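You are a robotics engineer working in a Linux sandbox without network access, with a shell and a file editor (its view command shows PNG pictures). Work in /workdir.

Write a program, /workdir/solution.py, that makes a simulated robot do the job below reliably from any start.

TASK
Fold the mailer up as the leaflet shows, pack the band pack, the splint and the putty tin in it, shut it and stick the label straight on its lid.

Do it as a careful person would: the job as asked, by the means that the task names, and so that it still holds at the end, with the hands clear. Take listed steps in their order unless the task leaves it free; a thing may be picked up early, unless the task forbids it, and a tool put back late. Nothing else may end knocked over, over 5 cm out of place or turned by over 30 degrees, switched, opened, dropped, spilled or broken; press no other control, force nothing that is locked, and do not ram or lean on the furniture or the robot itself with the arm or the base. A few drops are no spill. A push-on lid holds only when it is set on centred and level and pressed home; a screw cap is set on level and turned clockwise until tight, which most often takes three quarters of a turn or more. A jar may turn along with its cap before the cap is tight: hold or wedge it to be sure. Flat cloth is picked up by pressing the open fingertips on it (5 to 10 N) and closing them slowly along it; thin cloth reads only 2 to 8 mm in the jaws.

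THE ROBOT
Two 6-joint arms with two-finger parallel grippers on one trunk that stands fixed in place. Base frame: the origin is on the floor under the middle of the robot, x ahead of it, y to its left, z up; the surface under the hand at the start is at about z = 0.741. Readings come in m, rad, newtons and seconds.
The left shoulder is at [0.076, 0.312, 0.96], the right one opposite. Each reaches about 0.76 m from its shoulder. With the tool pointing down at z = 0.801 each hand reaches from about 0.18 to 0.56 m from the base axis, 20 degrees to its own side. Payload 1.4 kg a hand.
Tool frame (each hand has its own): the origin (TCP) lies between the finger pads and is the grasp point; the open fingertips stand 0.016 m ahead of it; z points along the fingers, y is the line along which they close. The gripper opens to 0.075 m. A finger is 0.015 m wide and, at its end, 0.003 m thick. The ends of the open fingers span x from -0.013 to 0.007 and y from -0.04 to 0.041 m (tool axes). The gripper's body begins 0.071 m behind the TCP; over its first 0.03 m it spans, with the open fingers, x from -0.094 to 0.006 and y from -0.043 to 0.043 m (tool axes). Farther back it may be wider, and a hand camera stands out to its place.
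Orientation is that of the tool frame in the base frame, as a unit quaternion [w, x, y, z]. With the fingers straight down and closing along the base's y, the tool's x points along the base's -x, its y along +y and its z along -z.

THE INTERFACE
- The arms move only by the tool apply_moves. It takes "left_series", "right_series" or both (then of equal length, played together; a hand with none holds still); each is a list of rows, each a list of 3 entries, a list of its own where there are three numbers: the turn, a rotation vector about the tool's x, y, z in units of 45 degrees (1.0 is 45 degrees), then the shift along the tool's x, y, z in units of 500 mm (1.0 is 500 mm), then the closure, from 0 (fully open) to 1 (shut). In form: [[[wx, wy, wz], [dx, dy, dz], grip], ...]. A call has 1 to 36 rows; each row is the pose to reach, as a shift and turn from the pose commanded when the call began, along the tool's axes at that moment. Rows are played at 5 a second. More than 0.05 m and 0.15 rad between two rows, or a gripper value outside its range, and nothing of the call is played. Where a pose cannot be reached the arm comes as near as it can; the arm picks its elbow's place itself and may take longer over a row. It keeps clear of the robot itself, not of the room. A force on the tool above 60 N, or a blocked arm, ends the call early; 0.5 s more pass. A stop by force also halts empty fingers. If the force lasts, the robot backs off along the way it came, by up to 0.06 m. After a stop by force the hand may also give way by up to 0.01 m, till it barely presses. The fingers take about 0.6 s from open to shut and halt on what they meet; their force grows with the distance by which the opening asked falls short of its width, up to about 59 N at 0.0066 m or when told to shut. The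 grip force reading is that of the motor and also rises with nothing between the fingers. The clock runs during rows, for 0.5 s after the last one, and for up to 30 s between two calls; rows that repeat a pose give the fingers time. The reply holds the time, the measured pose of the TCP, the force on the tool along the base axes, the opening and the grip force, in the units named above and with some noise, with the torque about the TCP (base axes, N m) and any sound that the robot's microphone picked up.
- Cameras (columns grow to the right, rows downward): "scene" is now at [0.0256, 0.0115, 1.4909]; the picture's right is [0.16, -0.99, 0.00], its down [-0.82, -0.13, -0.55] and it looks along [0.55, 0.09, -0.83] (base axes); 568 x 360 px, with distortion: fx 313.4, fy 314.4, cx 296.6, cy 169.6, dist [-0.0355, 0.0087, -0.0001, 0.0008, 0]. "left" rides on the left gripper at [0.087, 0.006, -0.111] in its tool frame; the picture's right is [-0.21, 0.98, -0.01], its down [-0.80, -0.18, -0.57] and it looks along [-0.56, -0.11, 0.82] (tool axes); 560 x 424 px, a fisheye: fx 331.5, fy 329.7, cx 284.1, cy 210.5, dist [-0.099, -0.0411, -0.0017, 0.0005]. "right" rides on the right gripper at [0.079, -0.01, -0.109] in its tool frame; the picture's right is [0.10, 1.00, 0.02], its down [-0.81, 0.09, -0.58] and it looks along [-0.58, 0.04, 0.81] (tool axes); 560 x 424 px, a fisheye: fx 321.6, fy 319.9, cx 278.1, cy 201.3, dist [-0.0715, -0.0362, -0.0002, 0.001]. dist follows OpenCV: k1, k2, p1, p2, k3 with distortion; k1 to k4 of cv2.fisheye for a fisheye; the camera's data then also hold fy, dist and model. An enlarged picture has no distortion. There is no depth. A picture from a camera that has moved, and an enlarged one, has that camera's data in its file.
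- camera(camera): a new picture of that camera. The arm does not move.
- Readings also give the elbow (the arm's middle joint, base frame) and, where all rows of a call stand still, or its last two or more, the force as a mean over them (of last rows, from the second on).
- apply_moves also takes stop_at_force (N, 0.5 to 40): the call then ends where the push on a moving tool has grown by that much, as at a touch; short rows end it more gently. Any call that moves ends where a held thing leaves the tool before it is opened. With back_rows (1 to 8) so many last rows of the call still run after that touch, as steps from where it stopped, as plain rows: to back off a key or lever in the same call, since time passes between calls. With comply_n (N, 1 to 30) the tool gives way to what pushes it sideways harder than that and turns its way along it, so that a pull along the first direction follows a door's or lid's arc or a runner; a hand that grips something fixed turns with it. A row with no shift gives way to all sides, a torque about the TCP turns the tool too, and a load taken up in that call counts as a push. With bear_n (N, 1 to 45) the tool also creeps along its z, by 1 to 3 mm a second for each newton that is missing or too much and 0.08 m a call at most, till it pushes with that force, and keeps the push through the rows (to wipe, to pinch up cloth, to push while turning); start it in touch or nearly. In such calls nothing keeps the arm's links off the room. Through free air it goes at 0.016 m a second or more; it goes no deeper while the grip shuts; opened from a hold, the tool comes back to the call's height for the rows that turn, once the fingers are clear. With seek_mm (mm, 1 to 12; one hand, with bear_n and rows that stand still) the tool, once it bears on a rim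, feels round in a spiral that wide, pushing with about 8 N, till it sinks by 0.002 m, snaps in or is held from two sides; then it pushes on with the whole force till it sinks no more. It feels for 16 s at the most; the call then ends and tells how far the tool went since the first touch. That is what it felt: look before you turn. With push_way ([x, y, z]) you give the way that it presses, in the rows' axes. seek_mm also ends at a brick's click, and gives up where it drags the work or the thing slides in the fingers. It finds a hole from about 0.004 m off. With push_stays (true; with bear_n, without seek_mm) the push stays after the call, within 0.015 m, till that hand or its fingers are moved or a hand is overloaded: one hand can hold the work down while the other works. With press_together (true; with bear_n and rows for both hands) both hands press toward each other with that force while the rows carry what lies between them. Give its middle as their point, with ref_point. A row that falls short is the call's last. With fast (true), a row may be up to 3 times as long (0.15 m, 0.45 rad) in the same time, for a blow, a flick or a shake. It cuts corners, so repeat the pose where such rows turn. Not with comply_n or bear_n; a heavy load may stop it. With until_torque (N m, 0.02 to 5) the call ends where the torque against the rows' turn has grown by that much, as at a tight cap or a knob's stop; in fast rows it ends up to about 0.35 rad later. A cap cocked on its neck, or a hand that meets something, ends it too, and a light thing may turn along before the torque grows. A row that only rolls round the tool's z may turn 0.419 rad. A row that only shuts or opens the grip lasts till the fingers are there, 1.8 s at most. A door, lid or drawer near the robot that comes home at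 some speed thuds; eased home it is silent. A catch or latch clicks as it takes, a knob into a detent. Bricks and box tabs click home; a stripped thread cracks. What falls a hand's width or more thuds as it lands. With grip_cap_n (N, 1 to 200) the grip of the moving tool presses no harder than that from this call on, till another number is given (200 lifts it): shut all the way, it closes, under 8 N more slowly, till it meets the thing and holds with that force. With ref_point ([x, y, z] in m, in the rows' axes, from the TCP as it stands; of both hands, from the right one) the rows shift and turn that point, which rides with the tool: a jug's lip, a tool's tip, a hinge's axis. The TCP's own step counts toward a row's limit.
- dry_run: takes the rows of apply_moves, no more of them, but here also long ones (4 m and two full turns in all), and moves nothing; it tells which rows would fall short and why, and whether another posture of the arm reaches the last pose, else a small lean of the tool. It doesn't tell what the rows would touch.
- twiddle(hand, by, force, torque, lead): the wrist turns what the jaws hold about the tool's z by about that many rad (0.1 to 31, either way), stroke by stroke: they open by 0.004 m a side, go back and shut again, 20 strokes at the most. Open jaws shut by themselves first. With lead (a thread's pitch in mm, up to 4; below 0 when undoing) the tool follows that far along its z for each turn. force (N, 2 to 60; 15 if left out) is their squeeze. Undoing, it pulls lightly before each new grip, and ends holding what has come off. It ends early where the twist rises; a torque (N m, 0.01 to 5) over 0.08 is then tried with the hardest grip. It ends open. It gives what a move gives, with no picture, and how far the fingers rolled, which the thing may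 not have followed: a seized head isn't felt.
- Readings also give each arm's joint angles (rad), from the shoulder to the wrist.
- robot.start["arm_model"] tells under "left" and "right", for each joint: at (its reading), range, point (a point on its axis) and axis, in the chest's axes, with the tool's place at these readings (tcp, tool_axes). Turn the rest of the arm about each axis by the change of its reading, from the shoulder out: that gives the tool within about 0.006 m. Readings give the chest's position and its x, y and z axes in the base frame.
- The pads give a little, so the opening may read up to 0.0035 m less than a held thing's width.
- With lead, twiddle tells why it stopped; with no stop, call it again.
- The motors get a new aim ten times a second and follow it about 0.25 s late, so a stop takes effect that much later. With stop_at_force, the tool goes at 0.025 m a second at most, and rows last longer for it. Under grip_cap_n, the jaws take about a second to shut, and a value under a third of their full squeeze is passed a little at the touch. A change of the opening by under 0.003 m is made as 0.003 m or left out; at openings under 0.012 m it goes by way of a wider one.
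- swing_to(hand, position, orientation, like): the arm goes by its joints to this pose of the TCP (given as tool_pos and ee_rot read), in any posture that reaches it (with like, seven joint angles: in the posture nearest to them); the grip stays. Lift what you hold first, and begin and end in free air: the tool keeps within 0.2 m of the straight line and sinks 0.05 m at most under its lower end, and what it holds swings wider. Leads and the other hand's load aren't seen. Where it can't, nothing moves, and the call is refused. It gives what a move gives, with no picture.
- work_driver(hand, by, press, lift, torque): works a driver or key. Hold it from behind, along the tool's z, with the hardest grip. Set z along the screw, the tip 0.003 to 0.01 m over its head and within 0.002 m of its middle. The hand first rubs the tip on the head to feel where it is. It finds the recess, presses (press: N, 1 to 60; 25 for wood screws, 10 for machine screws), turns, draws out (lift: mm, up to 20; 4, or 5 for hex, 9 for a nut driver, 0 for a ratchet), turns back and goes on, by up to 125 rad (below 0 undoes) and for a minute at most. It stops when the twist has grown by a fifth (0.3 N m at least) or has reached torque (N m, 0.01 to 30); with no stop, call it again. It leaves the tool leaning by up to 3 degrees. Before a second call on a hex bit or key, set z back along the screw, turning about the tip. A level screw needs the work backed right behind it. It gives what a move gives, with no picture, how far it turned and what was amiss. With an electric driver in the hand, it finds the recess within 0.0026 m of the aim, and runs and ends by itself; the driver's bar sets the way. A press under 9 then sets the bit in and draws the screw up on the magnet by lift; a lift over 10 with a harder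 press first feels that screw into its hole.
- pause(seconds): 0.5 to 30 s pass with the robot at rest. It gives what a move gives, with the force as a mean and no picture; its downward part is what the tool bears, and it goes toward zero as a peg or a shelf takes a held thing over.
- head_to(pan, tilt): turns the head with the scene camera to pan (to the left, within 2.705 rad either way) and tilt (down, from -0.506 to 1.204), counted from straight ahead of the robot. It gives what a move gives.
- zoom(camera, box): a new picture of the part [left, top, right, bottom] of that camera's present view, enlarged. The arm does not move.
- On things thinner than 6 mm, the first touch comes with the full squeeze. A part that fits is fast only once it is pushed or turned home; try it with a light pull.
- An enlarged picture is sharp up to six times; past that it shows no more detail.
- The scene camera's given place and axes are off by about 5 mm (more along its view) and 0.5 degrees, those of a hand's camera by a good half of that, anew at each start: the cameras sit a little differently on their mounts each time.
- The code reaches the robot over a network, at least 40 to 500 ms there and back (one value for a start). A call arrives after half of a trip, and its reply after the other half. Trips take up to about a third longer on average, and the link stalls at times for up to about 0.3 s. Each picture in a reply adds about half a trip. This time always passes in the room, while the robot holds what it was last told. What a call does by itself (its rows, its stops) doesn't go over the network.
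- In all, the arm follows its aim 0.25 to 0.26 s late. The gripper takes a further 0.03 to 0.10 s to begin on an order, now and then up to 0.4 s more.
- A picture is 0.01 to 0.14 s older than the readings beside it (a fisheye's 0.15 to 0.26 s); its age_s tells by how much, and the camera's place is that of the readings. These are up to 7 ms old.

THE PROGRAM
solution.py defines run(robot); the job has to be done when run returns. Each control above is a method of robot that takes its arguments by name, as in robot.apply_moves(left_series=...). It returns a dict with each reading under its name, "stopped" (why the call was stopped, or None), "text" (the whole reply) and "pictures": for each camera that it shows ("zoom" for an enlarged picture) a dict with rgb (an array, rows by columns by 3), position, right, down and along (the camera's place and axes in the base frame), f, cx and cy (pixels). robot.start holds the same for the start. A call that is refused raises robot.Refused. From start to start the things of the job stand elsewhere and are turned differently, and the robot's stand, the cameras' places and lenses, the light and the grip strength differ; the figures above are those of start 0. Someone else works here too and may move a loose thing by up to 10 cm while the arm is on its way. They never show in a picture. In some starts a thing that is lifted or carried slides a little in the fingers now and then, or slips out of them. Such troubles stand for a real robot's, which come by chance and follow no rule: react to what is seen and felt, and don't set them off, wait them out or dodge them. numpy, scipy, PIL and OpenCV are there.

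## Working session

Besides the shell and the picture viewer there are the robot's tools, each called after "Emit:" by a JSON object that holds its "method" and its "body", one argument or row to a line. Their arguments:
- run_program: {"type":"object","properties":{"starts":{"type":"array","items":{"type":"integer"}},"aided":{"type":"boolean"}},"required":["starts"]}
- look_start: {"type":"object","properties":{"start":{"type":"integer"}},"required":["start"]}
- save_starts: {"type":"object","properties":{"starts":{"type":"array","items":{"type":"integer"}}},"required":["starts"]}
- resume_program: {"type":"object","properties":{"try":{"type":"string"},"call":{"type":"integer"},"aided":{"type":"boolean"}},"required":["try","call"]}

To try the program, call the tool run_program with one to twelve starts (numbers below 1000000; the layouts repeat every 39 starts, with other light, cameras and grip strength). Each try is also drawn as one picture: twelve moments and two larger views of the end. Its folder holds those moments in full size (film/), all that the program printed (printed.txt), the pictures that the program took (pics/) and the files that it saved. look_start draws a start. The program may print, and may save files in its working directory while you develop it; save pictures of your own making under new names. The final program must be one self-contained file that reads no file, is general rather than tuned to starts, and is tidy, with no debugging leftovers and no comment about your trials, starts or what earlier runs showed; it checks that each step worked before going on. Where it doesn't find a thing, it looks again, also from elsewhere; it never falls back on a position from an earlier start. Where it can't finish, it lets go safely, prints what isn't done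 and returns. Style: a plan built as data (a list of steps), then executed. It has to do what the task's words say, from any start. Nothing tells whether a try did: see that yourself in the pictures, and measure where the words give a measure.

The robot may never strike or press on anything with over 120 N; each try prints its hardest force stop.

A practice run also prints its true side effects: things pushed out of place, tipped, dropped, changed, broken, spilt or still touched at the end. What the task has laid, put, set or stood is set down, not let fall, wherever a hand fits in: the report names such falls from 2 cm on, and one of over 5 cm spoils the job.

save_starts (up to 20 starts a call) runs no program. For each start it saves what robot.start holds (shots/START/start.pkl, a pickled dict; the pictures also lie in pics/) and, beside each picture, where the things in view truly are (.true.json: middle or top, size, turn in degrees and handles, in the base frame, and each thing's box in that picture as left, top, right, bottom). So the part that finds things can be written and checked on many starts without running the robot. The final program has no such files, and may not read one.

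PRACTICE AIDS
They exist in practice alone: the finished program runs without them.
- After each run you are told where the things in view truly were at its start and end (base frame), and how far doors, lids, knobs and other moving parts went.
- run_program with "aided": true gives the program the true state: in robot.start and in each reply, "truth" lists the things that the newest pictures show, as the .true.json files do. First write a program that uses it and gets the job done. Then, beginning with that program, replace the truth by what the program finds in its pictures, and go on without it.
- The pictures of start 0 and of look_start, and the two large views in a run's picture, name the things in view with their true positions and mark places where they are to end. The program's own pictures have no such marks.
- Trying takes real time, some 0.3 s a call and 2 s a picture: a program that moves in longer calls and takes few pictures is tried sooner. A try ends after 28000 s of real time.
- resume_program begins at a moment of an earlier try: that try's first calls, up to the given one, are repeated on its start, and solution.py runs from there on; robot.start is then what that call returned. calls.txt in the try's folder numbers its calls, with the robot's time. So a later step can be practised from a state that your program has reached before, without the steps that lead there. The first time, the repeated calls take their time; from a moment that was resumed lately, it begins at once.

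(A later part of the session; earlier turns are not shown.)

```bash
cd /workdir && cat tools/res.py exp/go.py; grep -n "def pushing" -A14 src/*.py | cut -d- -f3- ; cat > exp/x.py <<'E'
def trial(b,push,lift,tilt,top=12,x=26):
    st=b.plan('left',prising('front',(x,-61.5),-EY,63,45,push,lift,tilt))
    b.hold([(x+d,10) for d in (30,38,46,56)],st,press=25)
    st=b.begin(st);log('push',push,'lift',lift,'tilt',tilt)
    for part in (st[:2],st[2:3],st[3:4],st[4:5],st[5:6]):
        b.play(part);shot(b,(26,-120,0),.04);state(b,'','left');log('      F=%.1f'%TRUE_ANGLES['front'])
    b.play(Stroke('left',[st.stops[0]],pose(None,.03*EZ)@st.poses[:1]));b.step_back();find_mailer(b)
def go(b):
    find_mailer(b)
    for a in ((14.4,4.2,42),(8,4.2,42),(11,4.2,42)):
        if b.angles['front']<3: trial(b,*a)
E
sh r.sh 114_start1 122 x
```

```text
import sys,pickle,zlib,base64,glob
d=glob.glob(f'/workdir/runs/{sys.argv[1]}')[0];S=pickle.load(open(d+'/snaps.pkl','rb'));s=[s for s in S if s['call']==int(sys.argv[2])][0]
print(f"BLOB={base64.b64encode(zlib.compress(pickle.dumps(s)))!r}")
print('''def run(robot):
    b=resumed(robot,BLOB)
    try: go(b)
    except Trouble as e: log('Trouble',e)
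    except Exception: log('CRASH',traceback.format_exc()[-700:])
''')
def go(b):
    b.attempts.clear();left=execute(b,PLAN);b.recover();log('LEFT',[s.what for s in left][:1])
src/core.py:173:def pushing(hand, T, force, at=TIP):
    """The pose to ask of the soft joints so that a point of the tool, stopped at T, pushes with this force."""
    q = solve_arm(hand, T)[0]
    _, points, lines = forward(hand, q)
    levers = np.cross(lines, apply(T, at)[..., None, :] - points)
    return forward(hand, q + (levers @ np.asarray(force, float)[..., None])[..., 0] / JOINT_STIFFNESS)[0]


def gravity_torques(hand, q):
    T, points, lines = forward(hand, q)
    middles = np.concatenate([(points[..., 1:4, :] + points[..., 2:5, :]) / 2, points[..., 4:5, :],
                              apply(T, [-0.044, 0, -0.095])[..., None, :]], -2)
    weights = -9.81 * np.triu(np.tile([1.24, 0.85, 0.46, 0.35, 0.6], (6, 1)), -1)
    moments = weights @ middles - weights.sum(1)[:, None] * points
    return lines[..., 0] * moments[..., 1] - lines[..., 1] * moments[..., 0]
```

Emit:
{"method": "resume_program", "body": {
  "try": "114_start1",
  "call": 122,
  "aided": true
}}

```text
start 1: the program ran to its end; ended at 338 s after 63 calls; force stops 0; side effects: none; picture: runs/115_start1/film.png
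truly, at the start (base frame, m): mailer middle [0.412, -0.062, 0.74], turned -66.0 degrees; band pack middle [0.319, -0.31, 0.748], turned -82.0 degrees; mailer inside top [0.415, -0.06, 0.741], turned -66.0 degrees; splint middle [0.418, 0.254, 0.748], turned 110.0 degrees; putty tin middle [0.541, 0.322, 0.748], turned 31.0 degrees; label middle [0.663, -0.359, 0.813], turned -105.0 degrees; mailer right front ear middle [0.38, -0.216, 0.74], turned to -0.0 degrees (shut 90.0, open 0.0); mailer left inner wall middle [0.328, 0.124, 0.74], turned to 0.0 degrees (shut 90.0, open 0.0); mailer left wall top middle [0.342, 0.093, 0.74], turned to 0.0 degrees (shut 90.0, open 0.0); mailer front wall middle [0.327, -0.1, 0.74], turned to 0.0 degrees (shut 90.0, open 0.0); mailer left outer wall middle [0.356, 0.061, 0.74], turned to 0.0 degrees (shut 90.0, open 0.0); mailer right outer wall middle [0.467, -0.185, 0.74], turned to 0.0 degrees (shut 90.0, open 0.0); mailer left front ear middle [0.276, 0.017, 0.74], turned to -0.0 degrees (shut 90.0, open 0.0); mailer right wall top middle [0.481, -0.217, 0.74], turned to 0.0 degrees (shut 90.0, open 0.0); mailer right inner wall middle [0.495, -0.248, 0.74], turned to 0.0 degrees (shut 90.0, open 0.0); mailer left back ear middle [0.443, 0.092, 0.74], turned to 0.0 degrees (shut 90.0, open 0.0)
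truly, at the end (base frame, m): mailer middle [0.447, 0.018, 0.74], turned -111.0 degrees; band pack middle [0.319, -0.31, 0.748], turned -82.0 degrees; mailer inside top [0.451, 0.017, 0.741], turned -111.0 degrees; splint middle [0.39, 0.44, 0.748], turned -179.0 degrees; putty tin middle [0.541, 0.322, 0.748], turned 31.0 degrees; label middle [0.663, -0.359, 0.813], turned -105.0 degrees; mailer right inner wall middle [0.375, -0.173, 0.74], turned to -0.0 degrees (shut 90.0, open 0.0); mailer left front ear middle [0.406, 0.17, 0.74], turned to 0.0 degrees (shut 90.0, open 0.0); mailer right wall top middle [0.387, -0.141, 0.74], turned to 0.0 degrees (shut 90.0, open 0.0); mailer left inner wall middle [0.519, 0.209, 0.74], turned to 0.0 degrees (shut 90.0, open 0.0); mailer right outer wall middle [0.4, -0.108, 0.74], turned to 0.0 degrees (shut 90.0, open 0.0); mailer left wall top middle [0.507, 0.177, 0.74], turned to -0.0 degrees (shut 90.0, open 0.0)
truly, parts that move: mailer right front ear turns from 90 (shut) to 0 (open) degrees: -0 at the start, -0 to 0.1 on the way, 0.1 at the end; mailer left inner wall turns from 90 (shut) to 0 (open) degrees: 0 at the start, 0 to 0 on the way, 0 at the end; mailer left wall top turns from 90 (shut) to 0 (open) degrees: 0 at the start, -0.1 to 0 on the way, -0 at the end; mailer front wall turns from 90 (shut) to 0 (open) degrees: 0 at the start, 0 to 7.7 on the way, 0 at the end; mailer left outer wall turns from 90 (shut) to 0 (open) degrees: 0 at the start, 0 to 0.2 on the way, 0.1 at the end; mailer right outer wall turns from 90 (shut) to 0 (open) degrees: 0 at the start, 0 to 0.1 on the way, 0 at the end; mailer left front ear turns from 90 (shut) to 0 (open) degrees: -0 at the start, -0 to -0 on the way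, 0 at the end; mailer right wall top turns from 90 (shut) to 0 (open) degrees: 0 at the start, 0 to 0 on the way, 0 at the end
```

```bash
cd /workdir && cat runs/115_start1/log.txt | tr -s ' ' | sed -z 's/\n F=/ F=/g' | cut -c1-150; python3 tools/mont.py tmp/m.jpg 5 0.55 $(ls runs/115_start1/pics/*zoom.png | sed -n '2,6p;8,12p')
```

```text
 SEEN [226s] [413 31 746] -100 err[-1 -3] -0.4 c[96] 0s |
push 14.4 lift 4.2 tilt 42
 [241s] : l tip[27 -96 8] z[6 0 -7] F[1 2 5] o75  F=0.1
 [244s] : l tip[24 -85 8] z[6 0 -7] F[-2 -9 8] o75  F=-0.0
 MOVED mailer [247s] [14 -6 0] -5 
 [247s] : l tip[18 -70 11] z[6 1 -7] F[-3 -14 3] o75  F=-0.0
 [249s] : l tip[17 -68 12] z[6 1 -7] F[-3 -12 -1] o75  F=0.1
 MOVED mailer [251s] [5 -2 0] -1 
 [251s] : l tip[16 -63 20] z[6 1 -7] F[-2 -9 -2] o75 F=6 F=6.3
 SEEN [265s] [433 22 746] -107 err[-2 -3] -0.2 c[96] 0s |
push 8 lift 4.2 tilt 42
 [279s] : l tip[30 -97 8] z[6 0 -7] F[-1 -2 6] o75  F=0.0
 [282s] : l tip[25 -85 8] z[6 0 -7] F[-0 -10 7] o75  F=-0.0
 [284s] : l tip[26 -85 9] z[6 0 -7] F[-1 -9 1] o75  F=0.0
 [285s] : l tip[26 -84 10] z[6 0 -7] F[-1 -7 0] o75  F=0.0
 [288s] : l tip[27 -83 19] z[6 0 -7] F[-1 -7 -2] o75 F=8 F=7.7
 SEEN [301s] [437 19 746] -108 err[-2 -3] -0.1 c[96] 0s |
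push 11 lift 4.2 tilt 42
 [315s] : l tip[28 -97 8] z[6 0 -7] F[0 -0 7] o75  F=0.1
 [318s] : l tip[24 -85 8] z[6 0 -7] F[-1 -9 6] o75  F=0.0
 MOVED mailer [320s] [5 -3 0] -2 
 [320s] : l tip[22 -78 10] z[6 0 -7] F[-2 -9 1] o75  F=0.0
 [322s] : l tip[23 -78 11] z[6 0 -7] F[-2 -13 1] o75  F=0.0
 [324s] : l tip[23 -77 20] z[6 0 -7] F[-3 -10 -2] o75 F=8 F=7.7
 SEEN [338s] [445 15 746] -111 err[-2 -3] -0.1 c[96] 0s |
```

View /workdir/tmp/m.jpg

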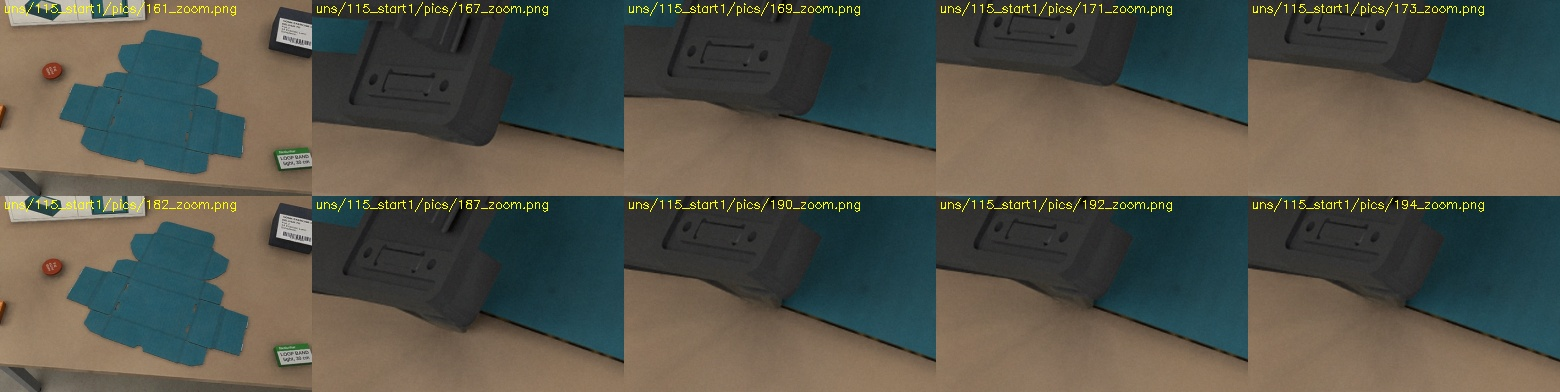

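```bash
cd /workdir && cat > exp/x.py <<'E'
def trial(b,push,lift,tilt,full=0,x=26):
    st=b.plan('left',prising('front',(x,-61.5),-EY,63,45,push,lift,tilt))
    b.hold([(x+d,10) for d in (30,38,46,56)],st,press=25)
    st=b.begin(st);log('push',push,'lift',lift,'tilt',tilt,'start',b.tip('left'))
    for part in (st[:6],)+((st[6:7],st[7:8],st[8:9],st[9:10]) if full else ()):
        b.play(part);shot(b,(26,-120,0),.04);state(b,'','left');log('      F=%.1f'%TRUE_ANGLES['front'])
    b.play(Stroke('left',[st.stops[0]],pose(None,.03*EZ)@st.poses[:1]));b.step_back();find_mailer(b)
def go(b):
    find_mailer(b)
    for a in ((8,4.2,42),(5,4.2,42),(11,4.2,42),(8,4.2,42,1)):
        if b.angles['front']<3: trial(b,*a)
E
sh r.sh 114_start1 122 x
```

```text
(no output)
```

Emit:
{"method": "resume_program", "body": {
  "try": "114_start1",
  "call": 122,
  "aided": true
}}

```text
start 1: the program ran to its end; ended at 359 s after 57 calls; force stops 0; side effects: none; picture: runs/116_start1/film.png
truly, at the start (base frame, m): mailer middle [0.412, -0.062, 0.74], turned -66.0 degrees; band pack middle [0.319, -0.31, 0.748], turned -82.0 degrees; mailer inside top [0.415, -0.06, 0.741], turned -66.0 degrees; splint middle [0.418, 0.254, 0.748], turned 110.0 degrees; putty tin middle [0.541, 0.322, 0.748], turned 31.0 degrees; label middle [0.663, -0.359, 0.813], turned -105.0 degrees; mailer right front ear middle [0.38, -0.216, 0.74], turned to -0.0 degrees (shut 90.0, open 0.0); mailer left inner wall middle [0.328, 0.124, 0.74], turned to 0.0 degrees (shut 90.0, open 0.0); mailer left wall top middle [0.342, 0.093, 0.74], turned to 0.0 degrees (shut 90.0, open 0.0); mailer front wall middle [0.327, -0.1, 0.74], turned to 0.0 degrees (shut 90.0, open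 0.0); mailer left outer wall middle [0.356, 0.061, 0.74], turned to 0.0 degrees (shut 90.0, open 0.0); mailer right outer wall middle [0.467, -0.185, 0.74], turned to 0.0 degrees (shut 90.0, open 0.0); mailer left front ear middle [0.276, 0.017, 0.74], turned to -0.0 degrees (shut 90.0, open 0.0); mailer right wall top middle [0.481, -0.217, 0.74], turned to 0.0 degrees (shut 90.0, open 0.0); mailer right inner wall middle [0.495, -0.248, 0.74], turned to 0.0 degrees (shut 90.0, open 0.0); mailer left back ear middle [0.443, 0.092, 0.74], turned to 0.0 degrees (shut 90.0, open 0.0)
truly, at the end (base frame, m): mailer middle [0.429, 0.027, 0.74], turned -104.0 degrees; band pack middle [0.319, -0.31, 0.748], turned -82.0 degrees; mailer inside top [0.433, 0.026, 0.741], turned -104.0 degrees; splint middle [0.39, 0.44, 0.748], turned -179.0 degrees; putty tin middle [0.541, 0.322, 0.748], turned 31.0 degrees; label middle [0.663, -0.359, 0.813], turned -105.0 degrees; mailer right inner wall middle [0.379, -0.17, 0.74], turned to -0.0 degrees (shut 90.0, open 0.0); mailer left front ear middle [0.372, 0.174, 0.74], turned to 0.0 degrees (shut 90.0, open 0.0); mailer left inner wall middle [0.479, 0.225, 0.74], turned to 0.0 degrees (shut 90.0, open 0.0); mailer left wall top middle [0.471, 0.192, 0.74], turned to -0.0 degrees (shut 90.0, open 0.0); mailer right wall top middle [0.387, -0.137, 0.74], turned to 0.0 degrees (shut 90.0, open 0.0); mailer left outer wall middle [0.462, 0.158, 0.74], turned to 0.1 degrees (shut 90.0, open 0.0); mailer right outer wall middle [0.396, -0.103, 0.74], turned to 0.1 degrees (shut 90.0, open 0.0); mailer right front ear middle [0.309, -0.073, 0.74], turned to 0.1 degrees (shut 90.0, open 0.0)
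truly, parts that move: mailer right front ear turns from 90 (shut) to 0 (open) degrees: -0 at the start, -0 to 0.1 on the way, 0.1 at the end; mailer left inner wall turns from 90 (shut) to 0 (open) degrees: 0 at the start, 0 to 0 on the way, 0 at the end; mailer left wall top turns from 90 (shut) to 0 (open) degrees: 0 at the start, 0 to 0 on the way, -0 at the end; mailer front wall turns from 90 (shut) to 0 (open) degrees: 0 at the start, 0 to 6.9 on the way, 0.4 at the end; mailer left outer wall turns from 90 (shut) to 0 (open) degrees: 0 at the start, 0 to 0.2 on the way, 0.1 at the end; mailer right outer wall turns from 90 (shut) to 0 (open) degrees: 0 at the start, 0 to 0.1 on the way, 0.1 at the end; mailer left front ear turns from 90 (shut) to 0 (open) degrees: -0 at the start, -0 to -0 on the way, 0 at the end; mailer right wall top turns from 90 (shut) to 0 (open) degrees: 0 at the start, 0 to 0 on the way, 0 at the end
```

```bash
cd /workdir && cat runs/116_start1/log.txt | tr -s ' ' | sed -z 's/\n F=/ F=/g' | cut -c1-150
```

```text
 SEEN [226s] [413 31 746] -100 err[-1 -3] -0.4 c[96] 0s |
push 8 lift 4.2 tilt 42 start [31 -97 27]
 [245s] 6/6 lag[5 -3 2]: l tip[25 -83 17] z[6 0 -7] F[-1 -8 -3] o75 r tip[60 3 -1] z[-5 -2 -7] F[0 4 24] o0 F=7
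 [245s] : l tip[25 -83 17] z[6 0 -7] F[-1 -8 -3] o75 F=7 F=6.8
 SEEN [258s] [415 30 746] -101 err[-2 -3] 0.1 c[96] 0s |
push 5 lift 4.2 tilt 42 start [29 -97 26]
 [276s] 6/6 lag[4 -1 2]: l tip[26 -85 18] z[6 0 -7] F[-1 -5 -2] o75 r tip[58 9 -2] z[-5 -2 -7] F[1 -0 24] o0 F=7
 [276s] : l tip[26 -85 18] z[6 0 -7] F[-1 -5 -2] o75 F=7 F=6.7
 SEEN [289s] [415 30 746] -101 err[-2 -3] -0.0 c[96] 0s |
push 11 lift 4.2 tilt 42 start [30 -96 27]
 MOVED mailer [308s] [5 -3 0] -2 
 [308s] 6/6 lag[7 -8 2]: l tip[23 -78 18] z[6 0 -7] F[-2 -9 -1] o75 r tip[62 8 -1] z[-5 -2 -8] F[0 6 24] o0 F=7
 [308s] : l tip[23 -78 18] z[6 0 -7] F[-2 -9 -1] o75 F=7 F=6.9
 SEEN [321s] [423 26 746] -104 err[-2 -3] -0.5 c[96] 0s |
push 8 lift 4.2 tilt 42 start [29 -97 26]
 MOVED mailer [340s] [5 -2 0] -1 
 [340s] 6/6 lag[-10 -65 -36]: l tip[40 -21 56] z[6 2 -6] F[3 2 -2] o75 r tip[62 9 -2] z[-5 -2 -8] F[2 4 25] o0 
 [340s] : l tip[40 -21 56] z[6 2 -6] F[3 2 -2] o75  F=0.4
 [342s] : l tip[40 -15 68] z[6 2 -6] F[-1 -3 -0] o75  F=0.4
 [343s] : l tip[36 -14 72] z[6 2 -6] F[1 0 -1] o75  F=0.4
 [344s] : l tip[33 -14 76] z[6 2 -6] F[-1 -3 0] o75  F=0.4
 [346s] : l tip[30 -13 79] z[6 2 -6] F[0 -5 0] o75  F=0.4
 SEEN [359s] [427 24 746] -105 err[-2 -3] -0.6 c[96] 0s |
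```

```bash
cd /workdir && cat > exp/x.py <<'E'
import inspect
SRC=inspect.getsource(prising) if 0 else None
def prising2(panel, hinge, out, radius, push, lift, tilt, skew, lean, first):
    hinge, crease = np.array([*hinge, 0.0]), np.cross(out, EZ)
    tilts = np.array([tilt,tilt])
    turns = (rot(np.outer(np.sign(tilts), EZ) * -skew * DEG) @ rot(-crease * lean * DEG) @ rot(np.outer(tilts, out) * DEG)
             @ np.repeat([axes(-EZ, crease), axes(-EZ, -crease)], len(tilts) // 2, 0))
    def stop(angle, reach, push=0.0, up=0.0, height=0.0, speed=0.08):
        return touch(hinge + rot(crease * angle * DEG) @ out * reach + EZ * height, EZ, lambda _: np.zeros(2),
                     out, turns, closure=0, force=up * EZ - push * rot(crease * 0.7 * angle * DEG) @ out,
                     without=(panel,), speed=speed, grasps=1e3 * np.arange(len(turns)))
    return ([stop(0, radius + 8, height=18), stop(0, radius + 8), stop(0, radius + 8, 0, -4),
             stop(0, radius + 1, first, -4.5, speed=0.035), stop(0, radius + 1, push, -2, speed=0.04),
             stop(0, radius + 1, push, 0, speed=0.02)]
            + [stop(a, radius + 1, push, lift * min(1, a / 12), speed=0.01 + a / 2000) for a in (8,)]+[stop(3,radius+3,speed=.15)])
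def go(b):
    for lean in (-4,2,8,14):
        find_mailer(b);sts={}
        for skew in (-6,0,6,12,18):
            with contextlib.suppress(Trouble): WHY[0]=0;sts[skew]=b.plan('left',prising2('front',(26,-61.5),-EY,63,7,4.2,42,skew,lean,7))
        if not sts: continue
        b.hold([(x,10) for x in (56,64,72,82,95)],*sts.values(),press=25)
        for skew,st in sts.items():
            st=b.begin(st);b.play(st[:2]);t0=b.tip('left');b.play(st[2:-1]);shot(b,(26,-120,0),.04)
            log('lean',lean,'skew',skew,t0,b.tip('left'),'F=%.1f'%TRUE_ANGLES['front'],'x',(inverse(b.mailer)@b.arms['left'].at)[:3,0]*9,'y',(inverse(b.mailer)@b.arms['left'].at)[:3,1]*57);b.play(st[-1:])
        b.step_back()
E
sh r.sh 114_start1 122 x
```

```text
(no output)
```

Emit:
{"method": "resume_program", "body": {
  "try": "116_start1",
  "call": 122,
  "aided": true
}}

```text
start 1: the program ran to its end; ended at 506 s after 132 calls; force stops 0; side effects: none; picture: runs/117_start1/film.png
truly, at the start (base frame, m): mailer middle [0.412, -0.062, 0.74], turned -66.0 degrees; band pack middle [0.319, -0.31, 0.748], turned -82.0 degrees; mailer inside top [0.415, -0.06, 0.741], turned -66.0 degrees; splint middle [0.418, 0.254, 0.748], turned 110.0 degrees; putty tin middle [0.541, 0.322, 0.748], turned 31.0 degrees; label middle [0.663, -0.359, 0.813], turned -105.0 degrees; mailer right front ear middle [0.38, -0.216, 0.74], turned to -0.0 degrees (shut 90.0, open 0.0); mailer left inner wall middle [0.328, 0.124, 0.74], turned to 0.0 degrees (shut 90.0, open 0.0); mailer left wall top middle [0.342, 0.093, 0.74], turned to 0.0 degrees (shut 90.0, open 0.0); mailer front wall middle [0.327, -0.1, 0.74], turned to 0.0 degrees (shut 90.0, open 0.0); mailer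 left outer wall middle [0.356, 0.061, 0.74], turned to 0.0 degrees (shut 90.0, open 0.0); mailer right outer wall middle [0.467, -0.185, 0.74], turned to 0.0 degrees (shut 90.0, open 0.0); mailer left front ear middle [0.276, 0.017, 0.74], turned to -0.0 degrees (shut 90.0, open 0.0); mailer right wall top middle [0.481, -0.217, 0.74], turned to 0.0 degrees (shut 90.0, open 0.0); mailer right inner wall middle [0.495, -0.248, 0.74], turned to 0.0 degrees (shut 90.0, open 0.0); mailer left back ear middle [0.443, 0.092, 0.74], turned to 0.0 degrees (shut 90.0, open 0.0)
truly, at the end (base frame, m): mailer middle [0.422, 0.034, 0.74], turned -103.0 degrees; band pack middle [0.319, -0.31, 0.748], turned -82.0 degrees; mailer inside top [0.426, 0.033, 0.741], turned -103.0 degrees; splint middle [0.39, 0.44, 0.748], turned -179.0 degrees; putty tin middle [0.541, 0.322, 0.748], turned 31.0 degrees; label middle [0.663, -0.359, 0.813], turned -105.0 degrees; mailer left front ear middle [0.36, 0.178, 0.74], turned to 0.0 degrees (shut 90.0, open 0.0); mailer left inner wall middle [0.467, 0.233, 0.74], turned to -0.0 degrees (shut 90.0, open 0.0); mailer right inner wall middle [0.376, -0.165, 0.74], turned to -0.0 degrees (shut 90.0, open 0.0); mailer left wall top middle [0.459, 0.199, 0.74], turned to -0.0 degrees (shut 90.0, open 0.0); mailer right wall top middle [0.384, -0.132, 0.74], turned to 0.0 degrees (shut 90.0, open 0.0); mailer left outer wall middle [0.451, 0.165, 0.74], turned to 0.1 degrees (shut 90.0, open 0.0); mailer right outer wall middle [0.392, -0.098, 0.74], turned to 0.0 degrees (shut 90.0, open 0.0); mailer right front ear middle [0.304, -0.07, 0.74], turned to 0.1 degrees (shut 90.0, open 0.0)
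truly, parts that move: mailer right front ear turns from 90 (shut) to 0 (open) degrees: -0 at the start, -0 to 0.1 on the way, 0.1 at the end; mailer left inner wall turns from 90 (shut) to 0 (open) degrees: 0 at the start, 0 to 0 on the way, -0 at the end; mailer left wall top turns from 90 (shut) to 0 (open) degrees: 0 at the start, 0 to 0 on the way, -0 at the end; mailer front wall turns from 90 (shut) to 0 (open) degrees: 0 at the start, 0 to 8 on the way, 0.6 at the end; mailer left outer wall turns from 90 (shut) to 0 (open) degrees: 0 at the start, 0 to 0.2 on the way, 0.1 at the end; mailer right outer wall turns from 90 (shut) to 0 (open) degrees: 0 at the start, 0 to 0 on the way, 0 at the end; mailer left front ear turns from 90 (shut) to 0 (open) degrees: -0 at the start, -0 to -0 on the way, 0 at the end; mailer right wall top turns from 90 (shut) to 0 (open) degrees: 0 at the start, 0 to 0 on the way, 0 at the end
```

```bash
cd /workdir && cat runs/117_start1/log.txt | tr -s ' ' | cut -c1-150
```

```text
 SEEN [226s] [413 31 746] -100 err[-1 -3] -0.4 c[96] 0s |
lean -4 skew -6 [21 -96 9] [30 -21 44] F=0.0 x [-6 0 -6] y [-7 56 10]
lean -4 skew 0 [26 -94 9] [34 -23 39] F=0.0 x [-6 1 -6] y [-1 56 10]
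lean -4 skew 6 [31 -93 9] [39 -24 36] F=0.0 x [-6 2 -6] y [5 56 10]
lean -4 skew 12 [34 -95 9] [44 -25 34] F=0.0 x [-6 2 -6] y [11 55 9]
lean -4 skew 18 [38 -94 9] [50 -28 31] F=0.0 x [-6 3 -6] y [17 54 9]
 SEEN [295s] [414 31 746] -101 err[-1 -3] -0.6 c[96] 0s | Rfe=-3
lean 2 skew -6 [21 -97 6] [32 -24 52] F=0.0 x [-6 1 -6] y [-8 54 15]
lean 2 skew 0 [25 -96 6] [23 -82 15] F=6.3 x [-7 0 -6] y [-1 57 2]
lean 2 skew 6 [30 -96 6] [27 -83 15] F=7.0 x [-7 1 -6] y [5 57 2]
lean 2 skew 12 [33 -98 6] [31 -84 15] F=7.7 x [-7 2 -6] y [11 56 2]
lean 2 skew 18 [38 -97 6] [36 -85 15] F=7.4 x [-6 2 -6] y [17 54 2]
 SEEN [364s] [416 31 746] -102 err[-2 -3] 0.2 c[96] 0s |
lean 8 skew -6 [21 -98 10] [18 -83 20] F=7.2 x [-7 0 -6] y [-7 56 8]
lean 8 skew 0 [23 -98 10] [21 -83 19] F=6.6 x [-7 1 -6] y [-1 56 8]
lean 8 skew 6 [30 -97 10] [27 -84 19] F=8.0 x [-7 1 -6] y [5 56 8]
lean 8 skew 12 [34 -98 10] [31 -85 19] F=7.6 x [-6 2 -6] y [11 55 8]
lean 8 skew 18 [37 -100 10] [34 -87 19] F=7.3 x [-6 3 -6] y [17 54 8]
 SEEN [435s] [418 31 746] -102 err[-2 -3] -0.5 c[96] 0s |
lean 14 skew -6 [21 -99 13] [16 -85 23] F=6.5 x [-7 1 -6] y [-6 55 14]
lean 14 skew 0 [24 -97 14] [22 -85 23] F=6.8 x [-7 1 -6] y [-1 55 14]
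lean 14 skew 6 [28 -97 14] [25 -85 23] F=6.5 x [-7 2 -6] y [5 55 14]
lean 14 skew 12 [34 -99 14] [30 -86 23] F=7.3 x [-6 3 -6] y [11 54 14]
lean 14 skew 18 [37 -100 14] [34 -87 22] F=6.9 x [-6 3 -6] y [16 53 13]
```

```bash
cd /workdir && for n in 13:14 0:16 3:14; do echo "== $n"; grep -E -B1 -A1 "^  SLIDE" runs/114_start${n%:*}/log.txt | grep -v '^--' | sed -E 's/ z\[[^]]*\] F\[[^]]*\] o0//g; s/lag\[.*\]: //; s/SLIDE//; s/ err.*//; s/SEEN \[[0-9]+s\]/SEEN/; s/ 7[345][0-9]\]/]/g; s/, got to/ >/' | tr -s ' ' | paste - - - | head -${n#*:}; done
```

```text
== 13:14
 [120s] 13/13 l tip[193 128 30] r tip[-135 -165 31] 	 11 to [388 100] -90 > [396 43] -52	 SEEN [498 52] -12
 [168s] 13/13 l tip[-78 206 26] r tip[-165 -168 25] 	 9 to [388 100] -90 > [382 96] -90	 SEEN [512 72] -22
 [202s] 13/13 l tip[-119 169 25] r tip[-135 -211 25] 	 8 to [388 100] -90 > [388 100] -90	 SEEN [508 86] -33
 [236s] 12/12 l tip[-139 134 25] r tip[-78 -244 25] 	 7 to [388 100] -90 > [388 100] -90	 SEEN [501 82] -42
 [264s] 12/12 l tip[-271 10 26] r tip[80 -138 27] 	 7 to [388 100] -90 > [388 100] -90	 SEEN [497 97] -51
 [289s] 11/11 l tip[-156 90 25] r tip[13 -253 24] 	 6 to [388 100] -90 > [388 100] -90	 SEEN [493 83] -47
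 [318s] 11/11 l tip[-157 112 25] r tip[-12 -242 25] 	 6 to [388 100] -90 > [388 100] -90	 SEEN [496 88] -49
 [344s] 11/11 l tip[-159 102 25] r tip[-2 -248 24] 	 6 to [388 100] -90 > [388 100] -90	 SEEN [498 89] -49
 [371s] 11/11 l tip[-161 97 25] r tip[-1 -250 26] 	 6 to [388 100] -90 > [388 100] -90	 SEEN [498 96] -51
 [399s] 11/11 l tip[-156 88 25] r tip[11 -255 25] 	 6 to [388 100] -90 > [388 100] -90	 SEEN [501 93] -51
 [425s] 10/10 l tip[-162 89 25] r tip[7 -254 24] 	 5 to [388 100] -90 > [388 100] -90	 SEEN [502 92] -51
 [454s] 12/12 l tip[-163 89 25] r tip[6 -255 26] 	 7 to [388 100] -90 > [388 100] -90	 SEEN [501 91] -50
 [482s] 12/12 l tip[-162 91 24] r tip[5 -253 25] 	 7 to [388 100] -90 > [388 100] -90	 SEEN [502 93] -50
 [560s] 11/11 l tip[-258 -53 26] r tip[109 -151 25] F=18	 6 to [376 85] -90 > [376 85] -90	 SEEN [504 91] -51
== 0:16
 [115s] 8/8 l tip[-198 -14 23] r tip[159 129 25] 	 3 to [463 10] -90 > [463 10] -90	 SEEN [439 -2] -93
 [134s] 7/7 l tip[-183 -69 26] r tip[157 112 28] 	 2 to [463 10] -90 > [463 10] -90	 SEEN [450 2] -93
 [153s] 7/7 l tip[-178 -79 25] r tip[160 101 28] 	 2 to [463 10] -90 > [463 10] -90	 SEEN [453 3] -93
 [172s] 7/7 l tip[-178 -79 24] r tip[165 95 24] 	 2 to [463 10] -90 > [463 10] -90	 SEEN [457 7] -92
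 [235s] 8/8 l tip[-201 -150 26] r tip[141 21 23] 	 3 to [395 40] -90 > [395 40] -90	 SEEN [442 17] -95
 [256s] 8/8 l tip[-187 -144 26] r tip[152 49 25] 	 3 to [395 40] -90 > [395 40] -90	 SEEN [415 33] -94
 [277s] 7/7 l tip[-175 -113 25] r tip[165 72 24] 	 2 to [395 40] -90 > [395 40] -90	 SEEN [410 36] -94
== 3:14
 [121s] 9/9 l tip[-93 -130 24] r tip[133 186 25] 	 4 to [419 -50] -94 > [419 -50] -94	 SEEN [399 -45] -104
 [140s] 7/7 l tip[-159 -90 24] r tip[157 130 24] 	 2 to [419 -50] -94 > [419 -50] -94	 SEEN [411 -44] -100
 [265s] 10/10 l tip[-219 -198 25] r tip[79 47 25] 	 5 to [370 40] -90 > [370 40] -90	 SEEN [384 32] -94
 [285s] 7/7 l tip[-177 -108 24] r tip[161 78 24] 	 2 to [370 40] -90 > [370 40] -90	 SEEN [382 38] -94
 [305s] 7/7 l tip[-173 -105 24] r tip[167 79 25] 	 2 to [370 40] -90 > [370 40] -90	 SEEN [382 41] -94
 [327s] 7/7 l tip[-169 -103 25] r tip[171 80 25] 	 2 to [370 40] -90 > [370 40] -90	 SEEN [380 43] -94
 [347s] 7/7 l tip[-167 -98 25] r tip[173 81 25] 	 2 to [370 40] -90 > [370 40] -90	 SEEN [378 42] -94
```

```bash
cd /workdir && python3 - <<'E'
import sys;sys.path.insert(0,'tools');from ed import *
sub('src/fold.py','''    # The pad stands almost upright, and its lower corner leads: else it is a ramp that rides over the card.
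    turns = (rot(np.outer(np.sign(tilts), EZ) * -6 * DEG) @ rot(-crease * 6 * DEG)''','''    # The pad's lowest corner has to lead: else it is a ramp that rides over the card.
    turns = (rot(np.outer(np.sign(tilts), EZ) * -9 * DEG) @ rot(-crease * 12 * DEG)''',
'stop(0, radius + 1, 7.5, -4.5, speed=0.035)','stop(0, radius + 1, 7, -4, speed=0.035)',
'min(6 + 2 * lift + 1.5 * attempt, 16)','5 + lift + 1.5 * (attempt % 3)',
'''    for _ in range(2):
        bench.play(bench.begin(stroke)[:-2])''','''    bench.angles[panel] = top / 2
    for _ in range(2):
        bench.play(bench.begin(stroke)[:-2])''','''        if caught:
            bench.angles[panel] = top / 2
            return''','''        if caught:
            return''')
sub('src/work.py','''    def locked_creases(self):
''','''    def locked_creases(self):
        """The creases that need not be measured: all of the untouched blank, and those of locked sides."""
        if not any(self.angles.values()):
            return dict(self.angles)
''')
E
sed -n '/^class MailerFit/,$p' src/sight.py | grep -n "lock\|known" ; grep -n "JOINT_LAG =\|JOINT_STIFFNESS =" src/*.py; cat > exp/x.py <<'E'
def state(b,tag,*hands):
    t=true_mailer();t[:3,3]+=OFF;s=f"{tag} {pstr(t)} "
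    for h in hands: a=b.arms[h];s+=f"{h[0]}{apply(inverse(t)@a.at,TIP)*1000} F{t[:3,:3].T@a.force} "
    log(s)
def go(b):
    global OFF
    find_mailer(b);OFF=b.mailer[:3,3]-true_mailer()[:3,3];VERB[0]=1;SHOT[:]=[(0,0,0),.3]
    for k in range(2):
        slide(b,way_to(b,best_place(b,FLAT,prise_front,.7)));b.step_back();find_mailer(b)
E
sh r.sh 114_start13 79 x
```

```text
4:    def __init__(self, view, height, locked=None):
5:        self.view, self.height, self.contrast, self.locked = view, height, greenness(view.rgb), locked or {}
28:        return level(x[0], x[1], self.height, x[2]), {**angles, **self.locked}
118:            y, doubtful = x, set(doubtful) - set(self.locked)
120:                y = self.scan(y if self.locked else self.scan(y, ["back"], 1.5), ["lid"], 2)
src/core.py:124:JOINT_STIFFNESS = np.array([80.0, 80, 80, 10, 10, 10])
src/core.py:125:JOINT_LAG = np.array([0.003, 0.007, 0.005, 0.005, 0.006, 0.004])
```

Emit:
{"method": "resume_program", "body": {
  "try": "114_start13",
  "call": 79,
  "aided": true
}}

```text
start 13: the program ran to its end; ended at 185 s after 73 calls; force stops 0; side effects: none; picture: runs/118_start13/film.png
truly, at the start (base frame, m): mailer middle [0.454, 0.065, 0.744], turned 35.0 degrees; band pack middle [0.607, -0.306, 0.752], turned 35.0 degrees; mailer inside top [0.452, 0.068, 0.746], turned 35.0 degrees; splint middle [0.228, 0.353, 0.752], turned -179.0 degrees; putty tin middle [0.53, 0.379, 0.752], turned -123.0 degrees; label middle [0.515, -0.19, 0.818], turned -63.0 degrees; mailer lid middle [0.348, 0.216, 0.744], turned to -0.0 degrees (shut 90.0, open 0.0); mailer back wall middle [0.401, 0.141, 0.744], turned to -0.0 degrees (shut 90.0, open 0.0); mailer left lid wing middle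 [0.253, 0.15, 0.744], turned to 0.0 degrees (shut 90.0, open 0.0); mailer left back ear middle [0.297, 0.066, 0.744], turned to 0.0 degrees (shut 90.0, open 0.0); mailer tuck flap middle [0.298, 0.287, 0.744], turned to -0.0 degrees (shut 90.0, open 0.0); mailer right lid wing middle [0.442, 0.283, 0.744], turned to 0.0 degrees (shut 90.0, open 0.0); mailer right back ear middle [0.506, 0.213, 0.744], turned to 0.0 degrees (shut 90.0, open 0.0); mailer left outer wall middle [0.344, -0.013, 0.744], turned to 0.0 degrees (shut 90.0, open 0.0); mailer left wall top middle [0.316, -0.033, 0.744], turned to 0.0 degrees (shut 90.0, open 0.0); mailer right outer wall middle [0.565, 0.143, 0.744], turned to 0.0 degrees (shut 90.0, open 0.0)
truly, at the end (base frame, m): mailer middle [0.521, 0.067, 0.744], turned -23.0 degrees; band pack middle [0.607, -0.306, 0.752], turned 35.0 degrees; mailer inside top [0.523, 0.071, 0.746], turned -23.0 degrees; splint middle [0.228, 0.353, 0.752], turned -179.0 degrees; putty tin middle [0.533, 0.387, 0.752], turned -120.0 degrees; label middle [0.515, -0.191, 0.818], turned -64.0 degrees; mailer left lid wing middle [0.488, 0.283, 0.744], turned to 0.0 degrees (shut 90.0, open 0.0); mailer left back ear middle [0.44, 0.201, 0.744], turned to 0.0 degrees (shut 90.0, open 0.0); mailer left inner wall middle [0.333, 0.147, 0.744], turned to 0.0 degrees (shut 90.0, open 0.0); mailer left wall top middle [0.365, 0.134, 0.744], turned to 0.0 degrees (shut 90.0, open 0.0); mailer left outer wall middle [0.397, 0.12, 0.744], turned to -0.0 degrees (shut 90.0, open 0.0)
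truly, parts that move: mailer lid turns from 90 (shut) to 0 (open) degrees: -0 at the start, -0 to -0 on the way, 0 at the end; mailer back wall turns from 90 (shut) to 0 (open) degrees: -0 at the start, -0 to -0 on the way, 0 at the end; mailer left lid wing turns from 90 (shut) to 0 (open) degrees: 0 at the start, 0 to 0.1 on the way, 0 at the end; mailer left back ear turns from 90 (shut) to 0 (open) degrees: 0 at the start, 0 to 0 on the way, 0 at the end; mailer tuck flap turns from 90 (shut) to 0 (open) degrees: -0 at the start, -0 to 0.1 on the way, 0.1 at the end; mailer right lid wing turns from 90 (shut) to 0 (open) degrees: 0 at the start, 0 to 0 on the way, 0 at the end; mailer right back ear turns from 90 (shut) to 0 (open) degrees: 0 at the start, 0 to 0 on the way, 0 at the end; mailer left outer wall turns from 90 (shut) to 0 (open) degrees: 0 at the start, 0 to 0 on the way, -0 at the end
```

```bash
cd /workdir && cat runs/118_start13/log.txt | tr -s ' ' | cut -c1-150; python3 tools/mont.py tmp/m.jpg 4 0.65 $(ls runs/118_start13/pics/*zoom.png | sed -n '5,12p')
```

```text
 SEEN [103s] [454 68 741] 36 err[-0 3] 0.6 c[95] 0s | Lfe=3
1/13 lag[2 -2 -0][-2 -3 -3] [454 68 741] 35 l[-110 259 2] F[1 -0 5] r[176 -74 9] F[-2 -1 1] 
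2/13 lag[1 -2 0][1 -4 1] [454 68 741] 35 l[-109 259 2] F[0 0 6] r[174 -73 5] F[-3 -0 4] 
3/13 lag[-13 7 -1][1 -2 -0] [461 66 741] 34 l[-93 244 1] F[0 0 2] r[160 -57 6] F[10 -1 0] 
4/13 lag[-13 9 -1][-1 -21 -1] [473 67 741] 27 l[-94 245 1] F[-5 3 4] r[127 -62 7] F[1 1 6] 
5/13 lag[-15 14 -1][-5 -14 -1] [485 56 741] 18 l[-93 247 1] F[-4 1 1] r[105 -78 7] F[1 1 3] 
6/13 lag[-4 9 -1][-5 -14 -2] [472 39 741] 6 l[-94 245 1] F[-4 2 2] r[107 -85 7] F[6 4 3] 
7/13 lag[11 -4 -1][-13 -18 -2] [471 33 741] -1 l[-94 244 1] F[-4 3 3] r[94 -99 7] F[5 5 4] 
8/13 lag[9 -28 -1][-17 -18 -0] [484 42 741] -6 l[-92 244 1] F[-10 6 4] r[62 -136 5] F[3 2 1] 
9/13 lag[7 -42 0][-19 -18 0] [498 50 741] -12 l[-92 244 1] F[-7 7 9] r[26 -153 6] F[4 4 -1] 
10/13 lag[4 -7 -3][-14 -20 1] [509 55 741] -16 l[-42 214 7] F[1 4 2] r[-21 -172 4] F[-0 -2 1] 
11/13 lag[8 8 -4][-14 -16 -1] [509 55 741] -16 l[-34 202 7] F[2 -0 1] r[-17 -174 6] F[-2 -1 -0] 
12/13 lag[5 5 -3][-3 -5 0] [509 55 741] -16 l[-35 212 6] F[-0 -0 1] r[-15 -196 5] F[3 5 -2] 
13/13 lag[-1 1 -2][1 1 0] [509 55 741] -16 l[-36 228 30] F[0 -0 -1] r[-12 -210 30] F[2 2 -1] 
 SLIDE 11 to [388 100 741] -90, got to [396 43 741] -52
 SEEN [140s] [509 56 741] -16 err[-0 4] 0.4 c[95] 0s |
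1/13 lag[0 3 0][-0 -1 -2] [509 55 741] -16 l[-176 75 -0] F[-0 0 5] r[174 -76 8] F[-2 -4 1] 
2/13 lag[1 2 -0][1 -1 1] [509 55 741] -16 l[-176 76 0] F[-1 -1 4] r[173 -75 5] F[0 -0 4] 
3/13 lag[-5 1 -0][1 -5 -1] [511 55 741] -16 l[-162 67 0] F[-4 3 1] r[161 -62 7] F[4 2 1] 
4/13 lag[-7 13 -0][7 -16 -3] [511 56 741] -17 l[-163 81 0] F[-1 -1 2] r[118 -88 9] F[4 6 2] 
5/13 lag[-5 19 -0][6 -24 -2] [512 57 741] -18 l[-164 99 0] F[-3 -1 2] r[75 -111 8] F[2 2 3] 
6/13 lag[2 22 -0][0 -28 -0] [514 59 741] -19 l[-162 115 0] F[-3 -2 2] r[32 -132 5] F[3 4 2] 
7/13 lag[9 26 -0][-3 -28 0] [514 59 741] -19 l[-152 131 0] F[2 -2 4] r[-16 -147 3] F[2 3 1] 
8/13 lag[19 26 -0][-5 -24 -0] [514 59 741] -19 l[-141 144 0] F[-2 -2 3] r[-66 -157 2] F[0 1 -0] 
9/13 lag[29 24 -1][-11 -20 -0] [518 59 741] -20 l[-132 149 1] F[-5 -1 5] r[-114 -159 0] F[-2 -2 1] 
10/13 lag[11 22 -1][-8 -18 0] [518 59 741] -20 l[-137 148 1] F[3 0 4] r[-139 -166 -0] F[-1 -1 1] 
11/13 lag[8 20 -1][-17 -25 -6] [518 59 741] -20 l[-135 151 1] F[-1 -1 -0] r[-130 -158 6] F[3 4 -2] 
12/13 lag[6 6 -0][0 1 0] [520 68 741] -22 l[-135 157 0] F[-6 -2 2] r[-140 -204 -0] F[-1 0 -0] 
13/13 lag[-1 1 -2][0 0 -0] [521 70 741] -23 l[-128 166 27] F[3 0 -1] r[-139 -216 25] F[0 1 -0] 
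 SLIDE 8 to [388 100 741] -90, got to [388 100 741] -90
 SEEN [175s] [520 71 741] -23 err[-1 4] 0.3 c[82 95] 9s |
```

View /workdir/tmp/m.jpg

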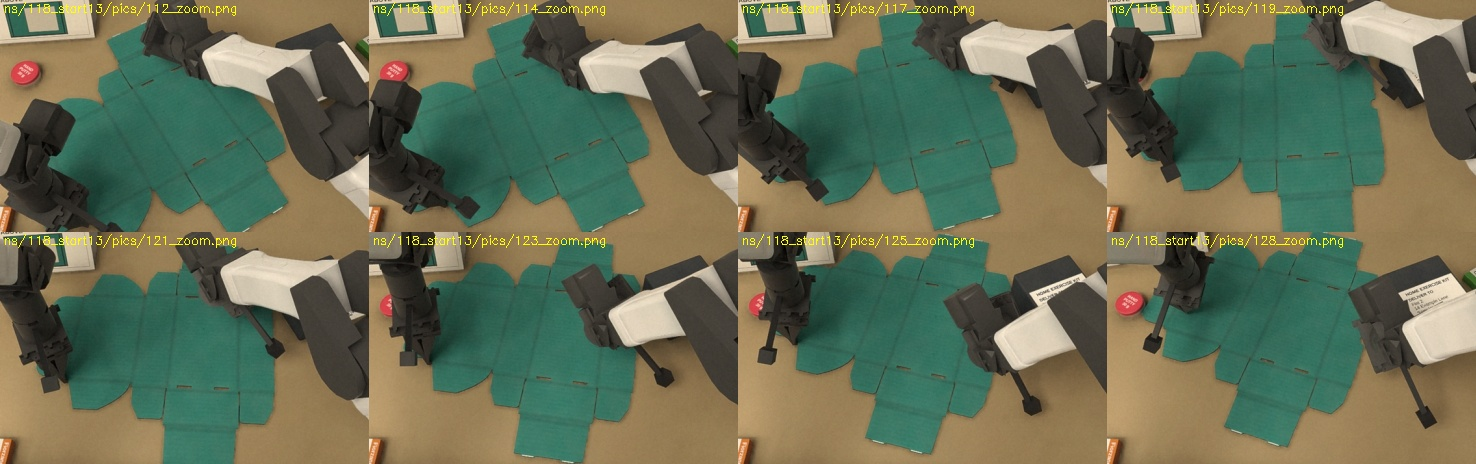

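```bash
cd /workdir && python3 - <<'E'
import sys;sys.path.insert(0,'tools');from ed import *
cut('src/slide.py','# Inner corners of the flat blank','def carried_along','''# Inner corners of the flat blank (mm), each with the normals of its two edges, which point into the card.
NOTCHES = np.array([np.array([(x, y, 0), *(rot(np.outer(normals, EZ) * DEG) @ EX)]) * (s, 1, 1)
                    for x, y, *normals in ((0, -110, 45, 135), (157, -62, 90, 180), (157, 62, 180, 270),
                                           (102, 122, 135, 268), (88, 240, 180, 255)) for s in (1, -1)[:1 + bool(x)]])


''')
cut('src/slide.py','def wedging(','def drag(','''def off_notch(notch, gap_mm):
    """The point (mm) that lies so far from both edges of a notch."""
    return notch[0] - gap_mm * (notch[1] + notch[2]) / (1 + notch[1] @ notch[2])


def faces(notch, other):
    """Whether a finger stays in a notch when it pushes toward the other one."""
    return np.all(notch[1:] @ unit(other[0] - notch[0]) > notch[1] @ notch[2] + 0.2)


def wedging(bench, notch, other, frames):
    """Stops that set shut fingertips on the table in a notch and push toward another one, all along a way."""
    edges = TURNS @ (FINGER_EDGES[4:8] - FINGER_EDGES[:4]).T
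    overhang = np.max(notch[1:] @ edges / np.maximum(edges[:, 2:], 1e-6), (1, 2))  # which would ride up on the card
    costs = np.where(overhang < 0.42, np.maximum(0, overhang / 0.3) ** 2, np.inf) + near(2, -EZ, 60)(TURNS)

    def stop(off, high=0, push=0.0, press=0.0):
        return touch(off_notch(notch, off) + high * EZ, EZ, lambda _: costs, speed=0.06,
                     force=push * unit(other[0] - notch[0]) - press * EZ)

    way = carried_along(bench, stop(7, 0, 4, 2.5), frames)
    for later, step in zip(way[1:], np.diff(apply(inverse(bench.mailer) @ frames, notch[0] * MM), axis=0)):
        later.force = later.force + 1.5 * step / max(np.linalg.norm(step), 0.01)
    return ([stop(17, 25), stop(17), stop(17, 0, 0, 3), stop(3, 0, 0, 2.5)] + way
            + [carried_along(bench, last, frames[-1:])[0] for last in (stop(10, 0, 0, 1), stop(17, 25))])


def plan_sliding(bench, frames):
    """A stroke for each hand that takes the flat blank along a way, or None."""
    pairs = [(a, b) for a in NOTCHES for b in NOTCHES if np.any(a != b) and faces(a, b) and faces(b, a)]
    tips = [apply(frames, np.array([off_notch(notch, 17) for notch in pair]) * MM) for pair in pairs]
    strains = [np.sum((points[..., :2] - ((0.38, 0.22), (0.38, -0.22))) ** 2 * (4, 1)) for points in tips]
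    for k in np.argsort(strains):
        if bench.inland(tips[k]).min() > 0.01 and np.diff(tips[k][..., 1]).max() < 0.05:
            with contextlib.suppress(Trouble):
                strokes = [bench.plan(hand, wedging(bench, *pairs[k][::-SIDE[hand]], frames)) for hand in HANDS]
                left, right = (np.array(bench.pushed(stroke))[:, None] for stroke in strokes)
                if all(bench.room("left", other=(B, 1)).from_robot(A, 1) > 0.015 for A, B in zip(left, right)):
                    return strokes
    return None


def slide(bench, frames):
    """Slides the flat blank along a way between the fingertips of both hands, as far as they can go with it."""
    for count in range(min(len(frames), 7), 1, -1):
        if strokes := plan_sliding(bench, frames[:count]):
            bench.play(*[bench.begin(stroke)[:-2] for stroke in strokes])
            for _ in range(2):
                for stroke in strokes:
                    lag = bench.mailer[:3, :3].T @ bench.short_of(stroke[:-2])
                    stroke.stops[-3].force += np.clip(110 * lag, -2, 2) * (1, 1, 0)
                bench.play(*[stroke[-3:-2] for stroke in strokes])
            bench.play(*[stroke[-2:] for stroke in strokes])
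            bench.mailer = frames[count - 1]
            return
    raise Trouble("the hands cannot get at the blank's corners")


''')
E
grep -n "^SIDE\|^HANDS" src/core.py; sh b.sh; cat > tmp/t.py <<'E'
import sys,time;sys.path.insert(0,'/workdir/tools');from top import *
N='T FR FL BR BL VR VL UR UL'.split()
_w=S.wedging;last=[]
def w(b,n,o,f): last.append(N[np.abs(S.NOTCHES-n).sum((1,2)).argmin()]);return _w(b,n,o,f)
S.wedging=w
for st in map(int,sys.argv[1:]):
    b=bench(st);b.things={n:c for n,c in b.things.items() if n not in S.ITEMS};b.achieved|=set(S.ITEMS);t=time.time();s=''
    try:
      for k in range(8):
        fr=S.way_to(b,S.best_place(b,S.FLAT,S.prise_front,.7))
        if len(fr)==1: break
        for c in range(min(len(fr),7),1,-1):
            if S.plan_sliding(b,fr[:c]): s+=f" {c}/{len(fr)}{last[-2]}-{last[-1]}";b.mailer=fr[c-1];break
        else: s+=' STUCK';break
    except S.Trouble as e: s+=' noplace'
    print(st,s,'%.0fs'%(time.time()-t),end=' | ',flush=True)
E
export OMP_NUM_THREADS=1 OPENBLAS_NUM_THREADS=1; python3 tmp/t.py $(seq 0 19) > tmp/a.txt & python3 tmp/t.py $(seq 20 38); wait; cat tmp/a.txt
```

```text
20:HANDS = ("left", "right")
22:SIDE = {"left": -1, "right": 1}
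20  4/4VL-VR 1s | 21  3/3FL-BR 1s | 22  3/3FL-BR 1s | 23  6/9VL-VR 2/3FL-BR 2/2BL-FR 2s | 24  3/3VL-VR 1s | 25  4/4FL-BR 1s | 26  3/3FL-BR 1s | 27  2/10VR-T 7/9UL-FR 3/3BL-FR 3s | 28  4/4FL-BR 1s | 29  4/4FL-BR 1s | 30  5/5FL-BR 1s | 31  5/13FR-UL 7/9FL-UR 3/3FL-BR 3s | 32  3/3FL-BR 1s | 33  3/3BL-FR 1s | 34  2/2FL-BR 1s | 35  4/4FL-BR 1s | 36  6/6VL-VR 1s | 37  4/4BL-FR 1s | 38  2/2BL-FR 1s | 0  3/3FL-BR 1s | 1  4/4BL-FR 1s | 2  4/4BL-FR 1s | 3  5/5FL-BR 1s | 4  6/6BL-FR 1s | 5  4/4BL-FR 1s | 6  5/5FL-BR 1s | 7  3/3FL-BR 1s | 8  5/5VL-VR 1s | 9  noplace 0s | 10  3/3BL-FR 1s | 11  5/5FL-BR 1s | 12  0s | 13  4/11VR-FL 4/11VR-T STUCK 3s | 14  3/3FL-BR 1s | 15  4/4VL-VR 1s | 16  5/5BL-FR 1s | 17  3/3FL-BR 1s | 18  4/4VL-VR 1s | 19  4/4FL-BR 1s | 
```

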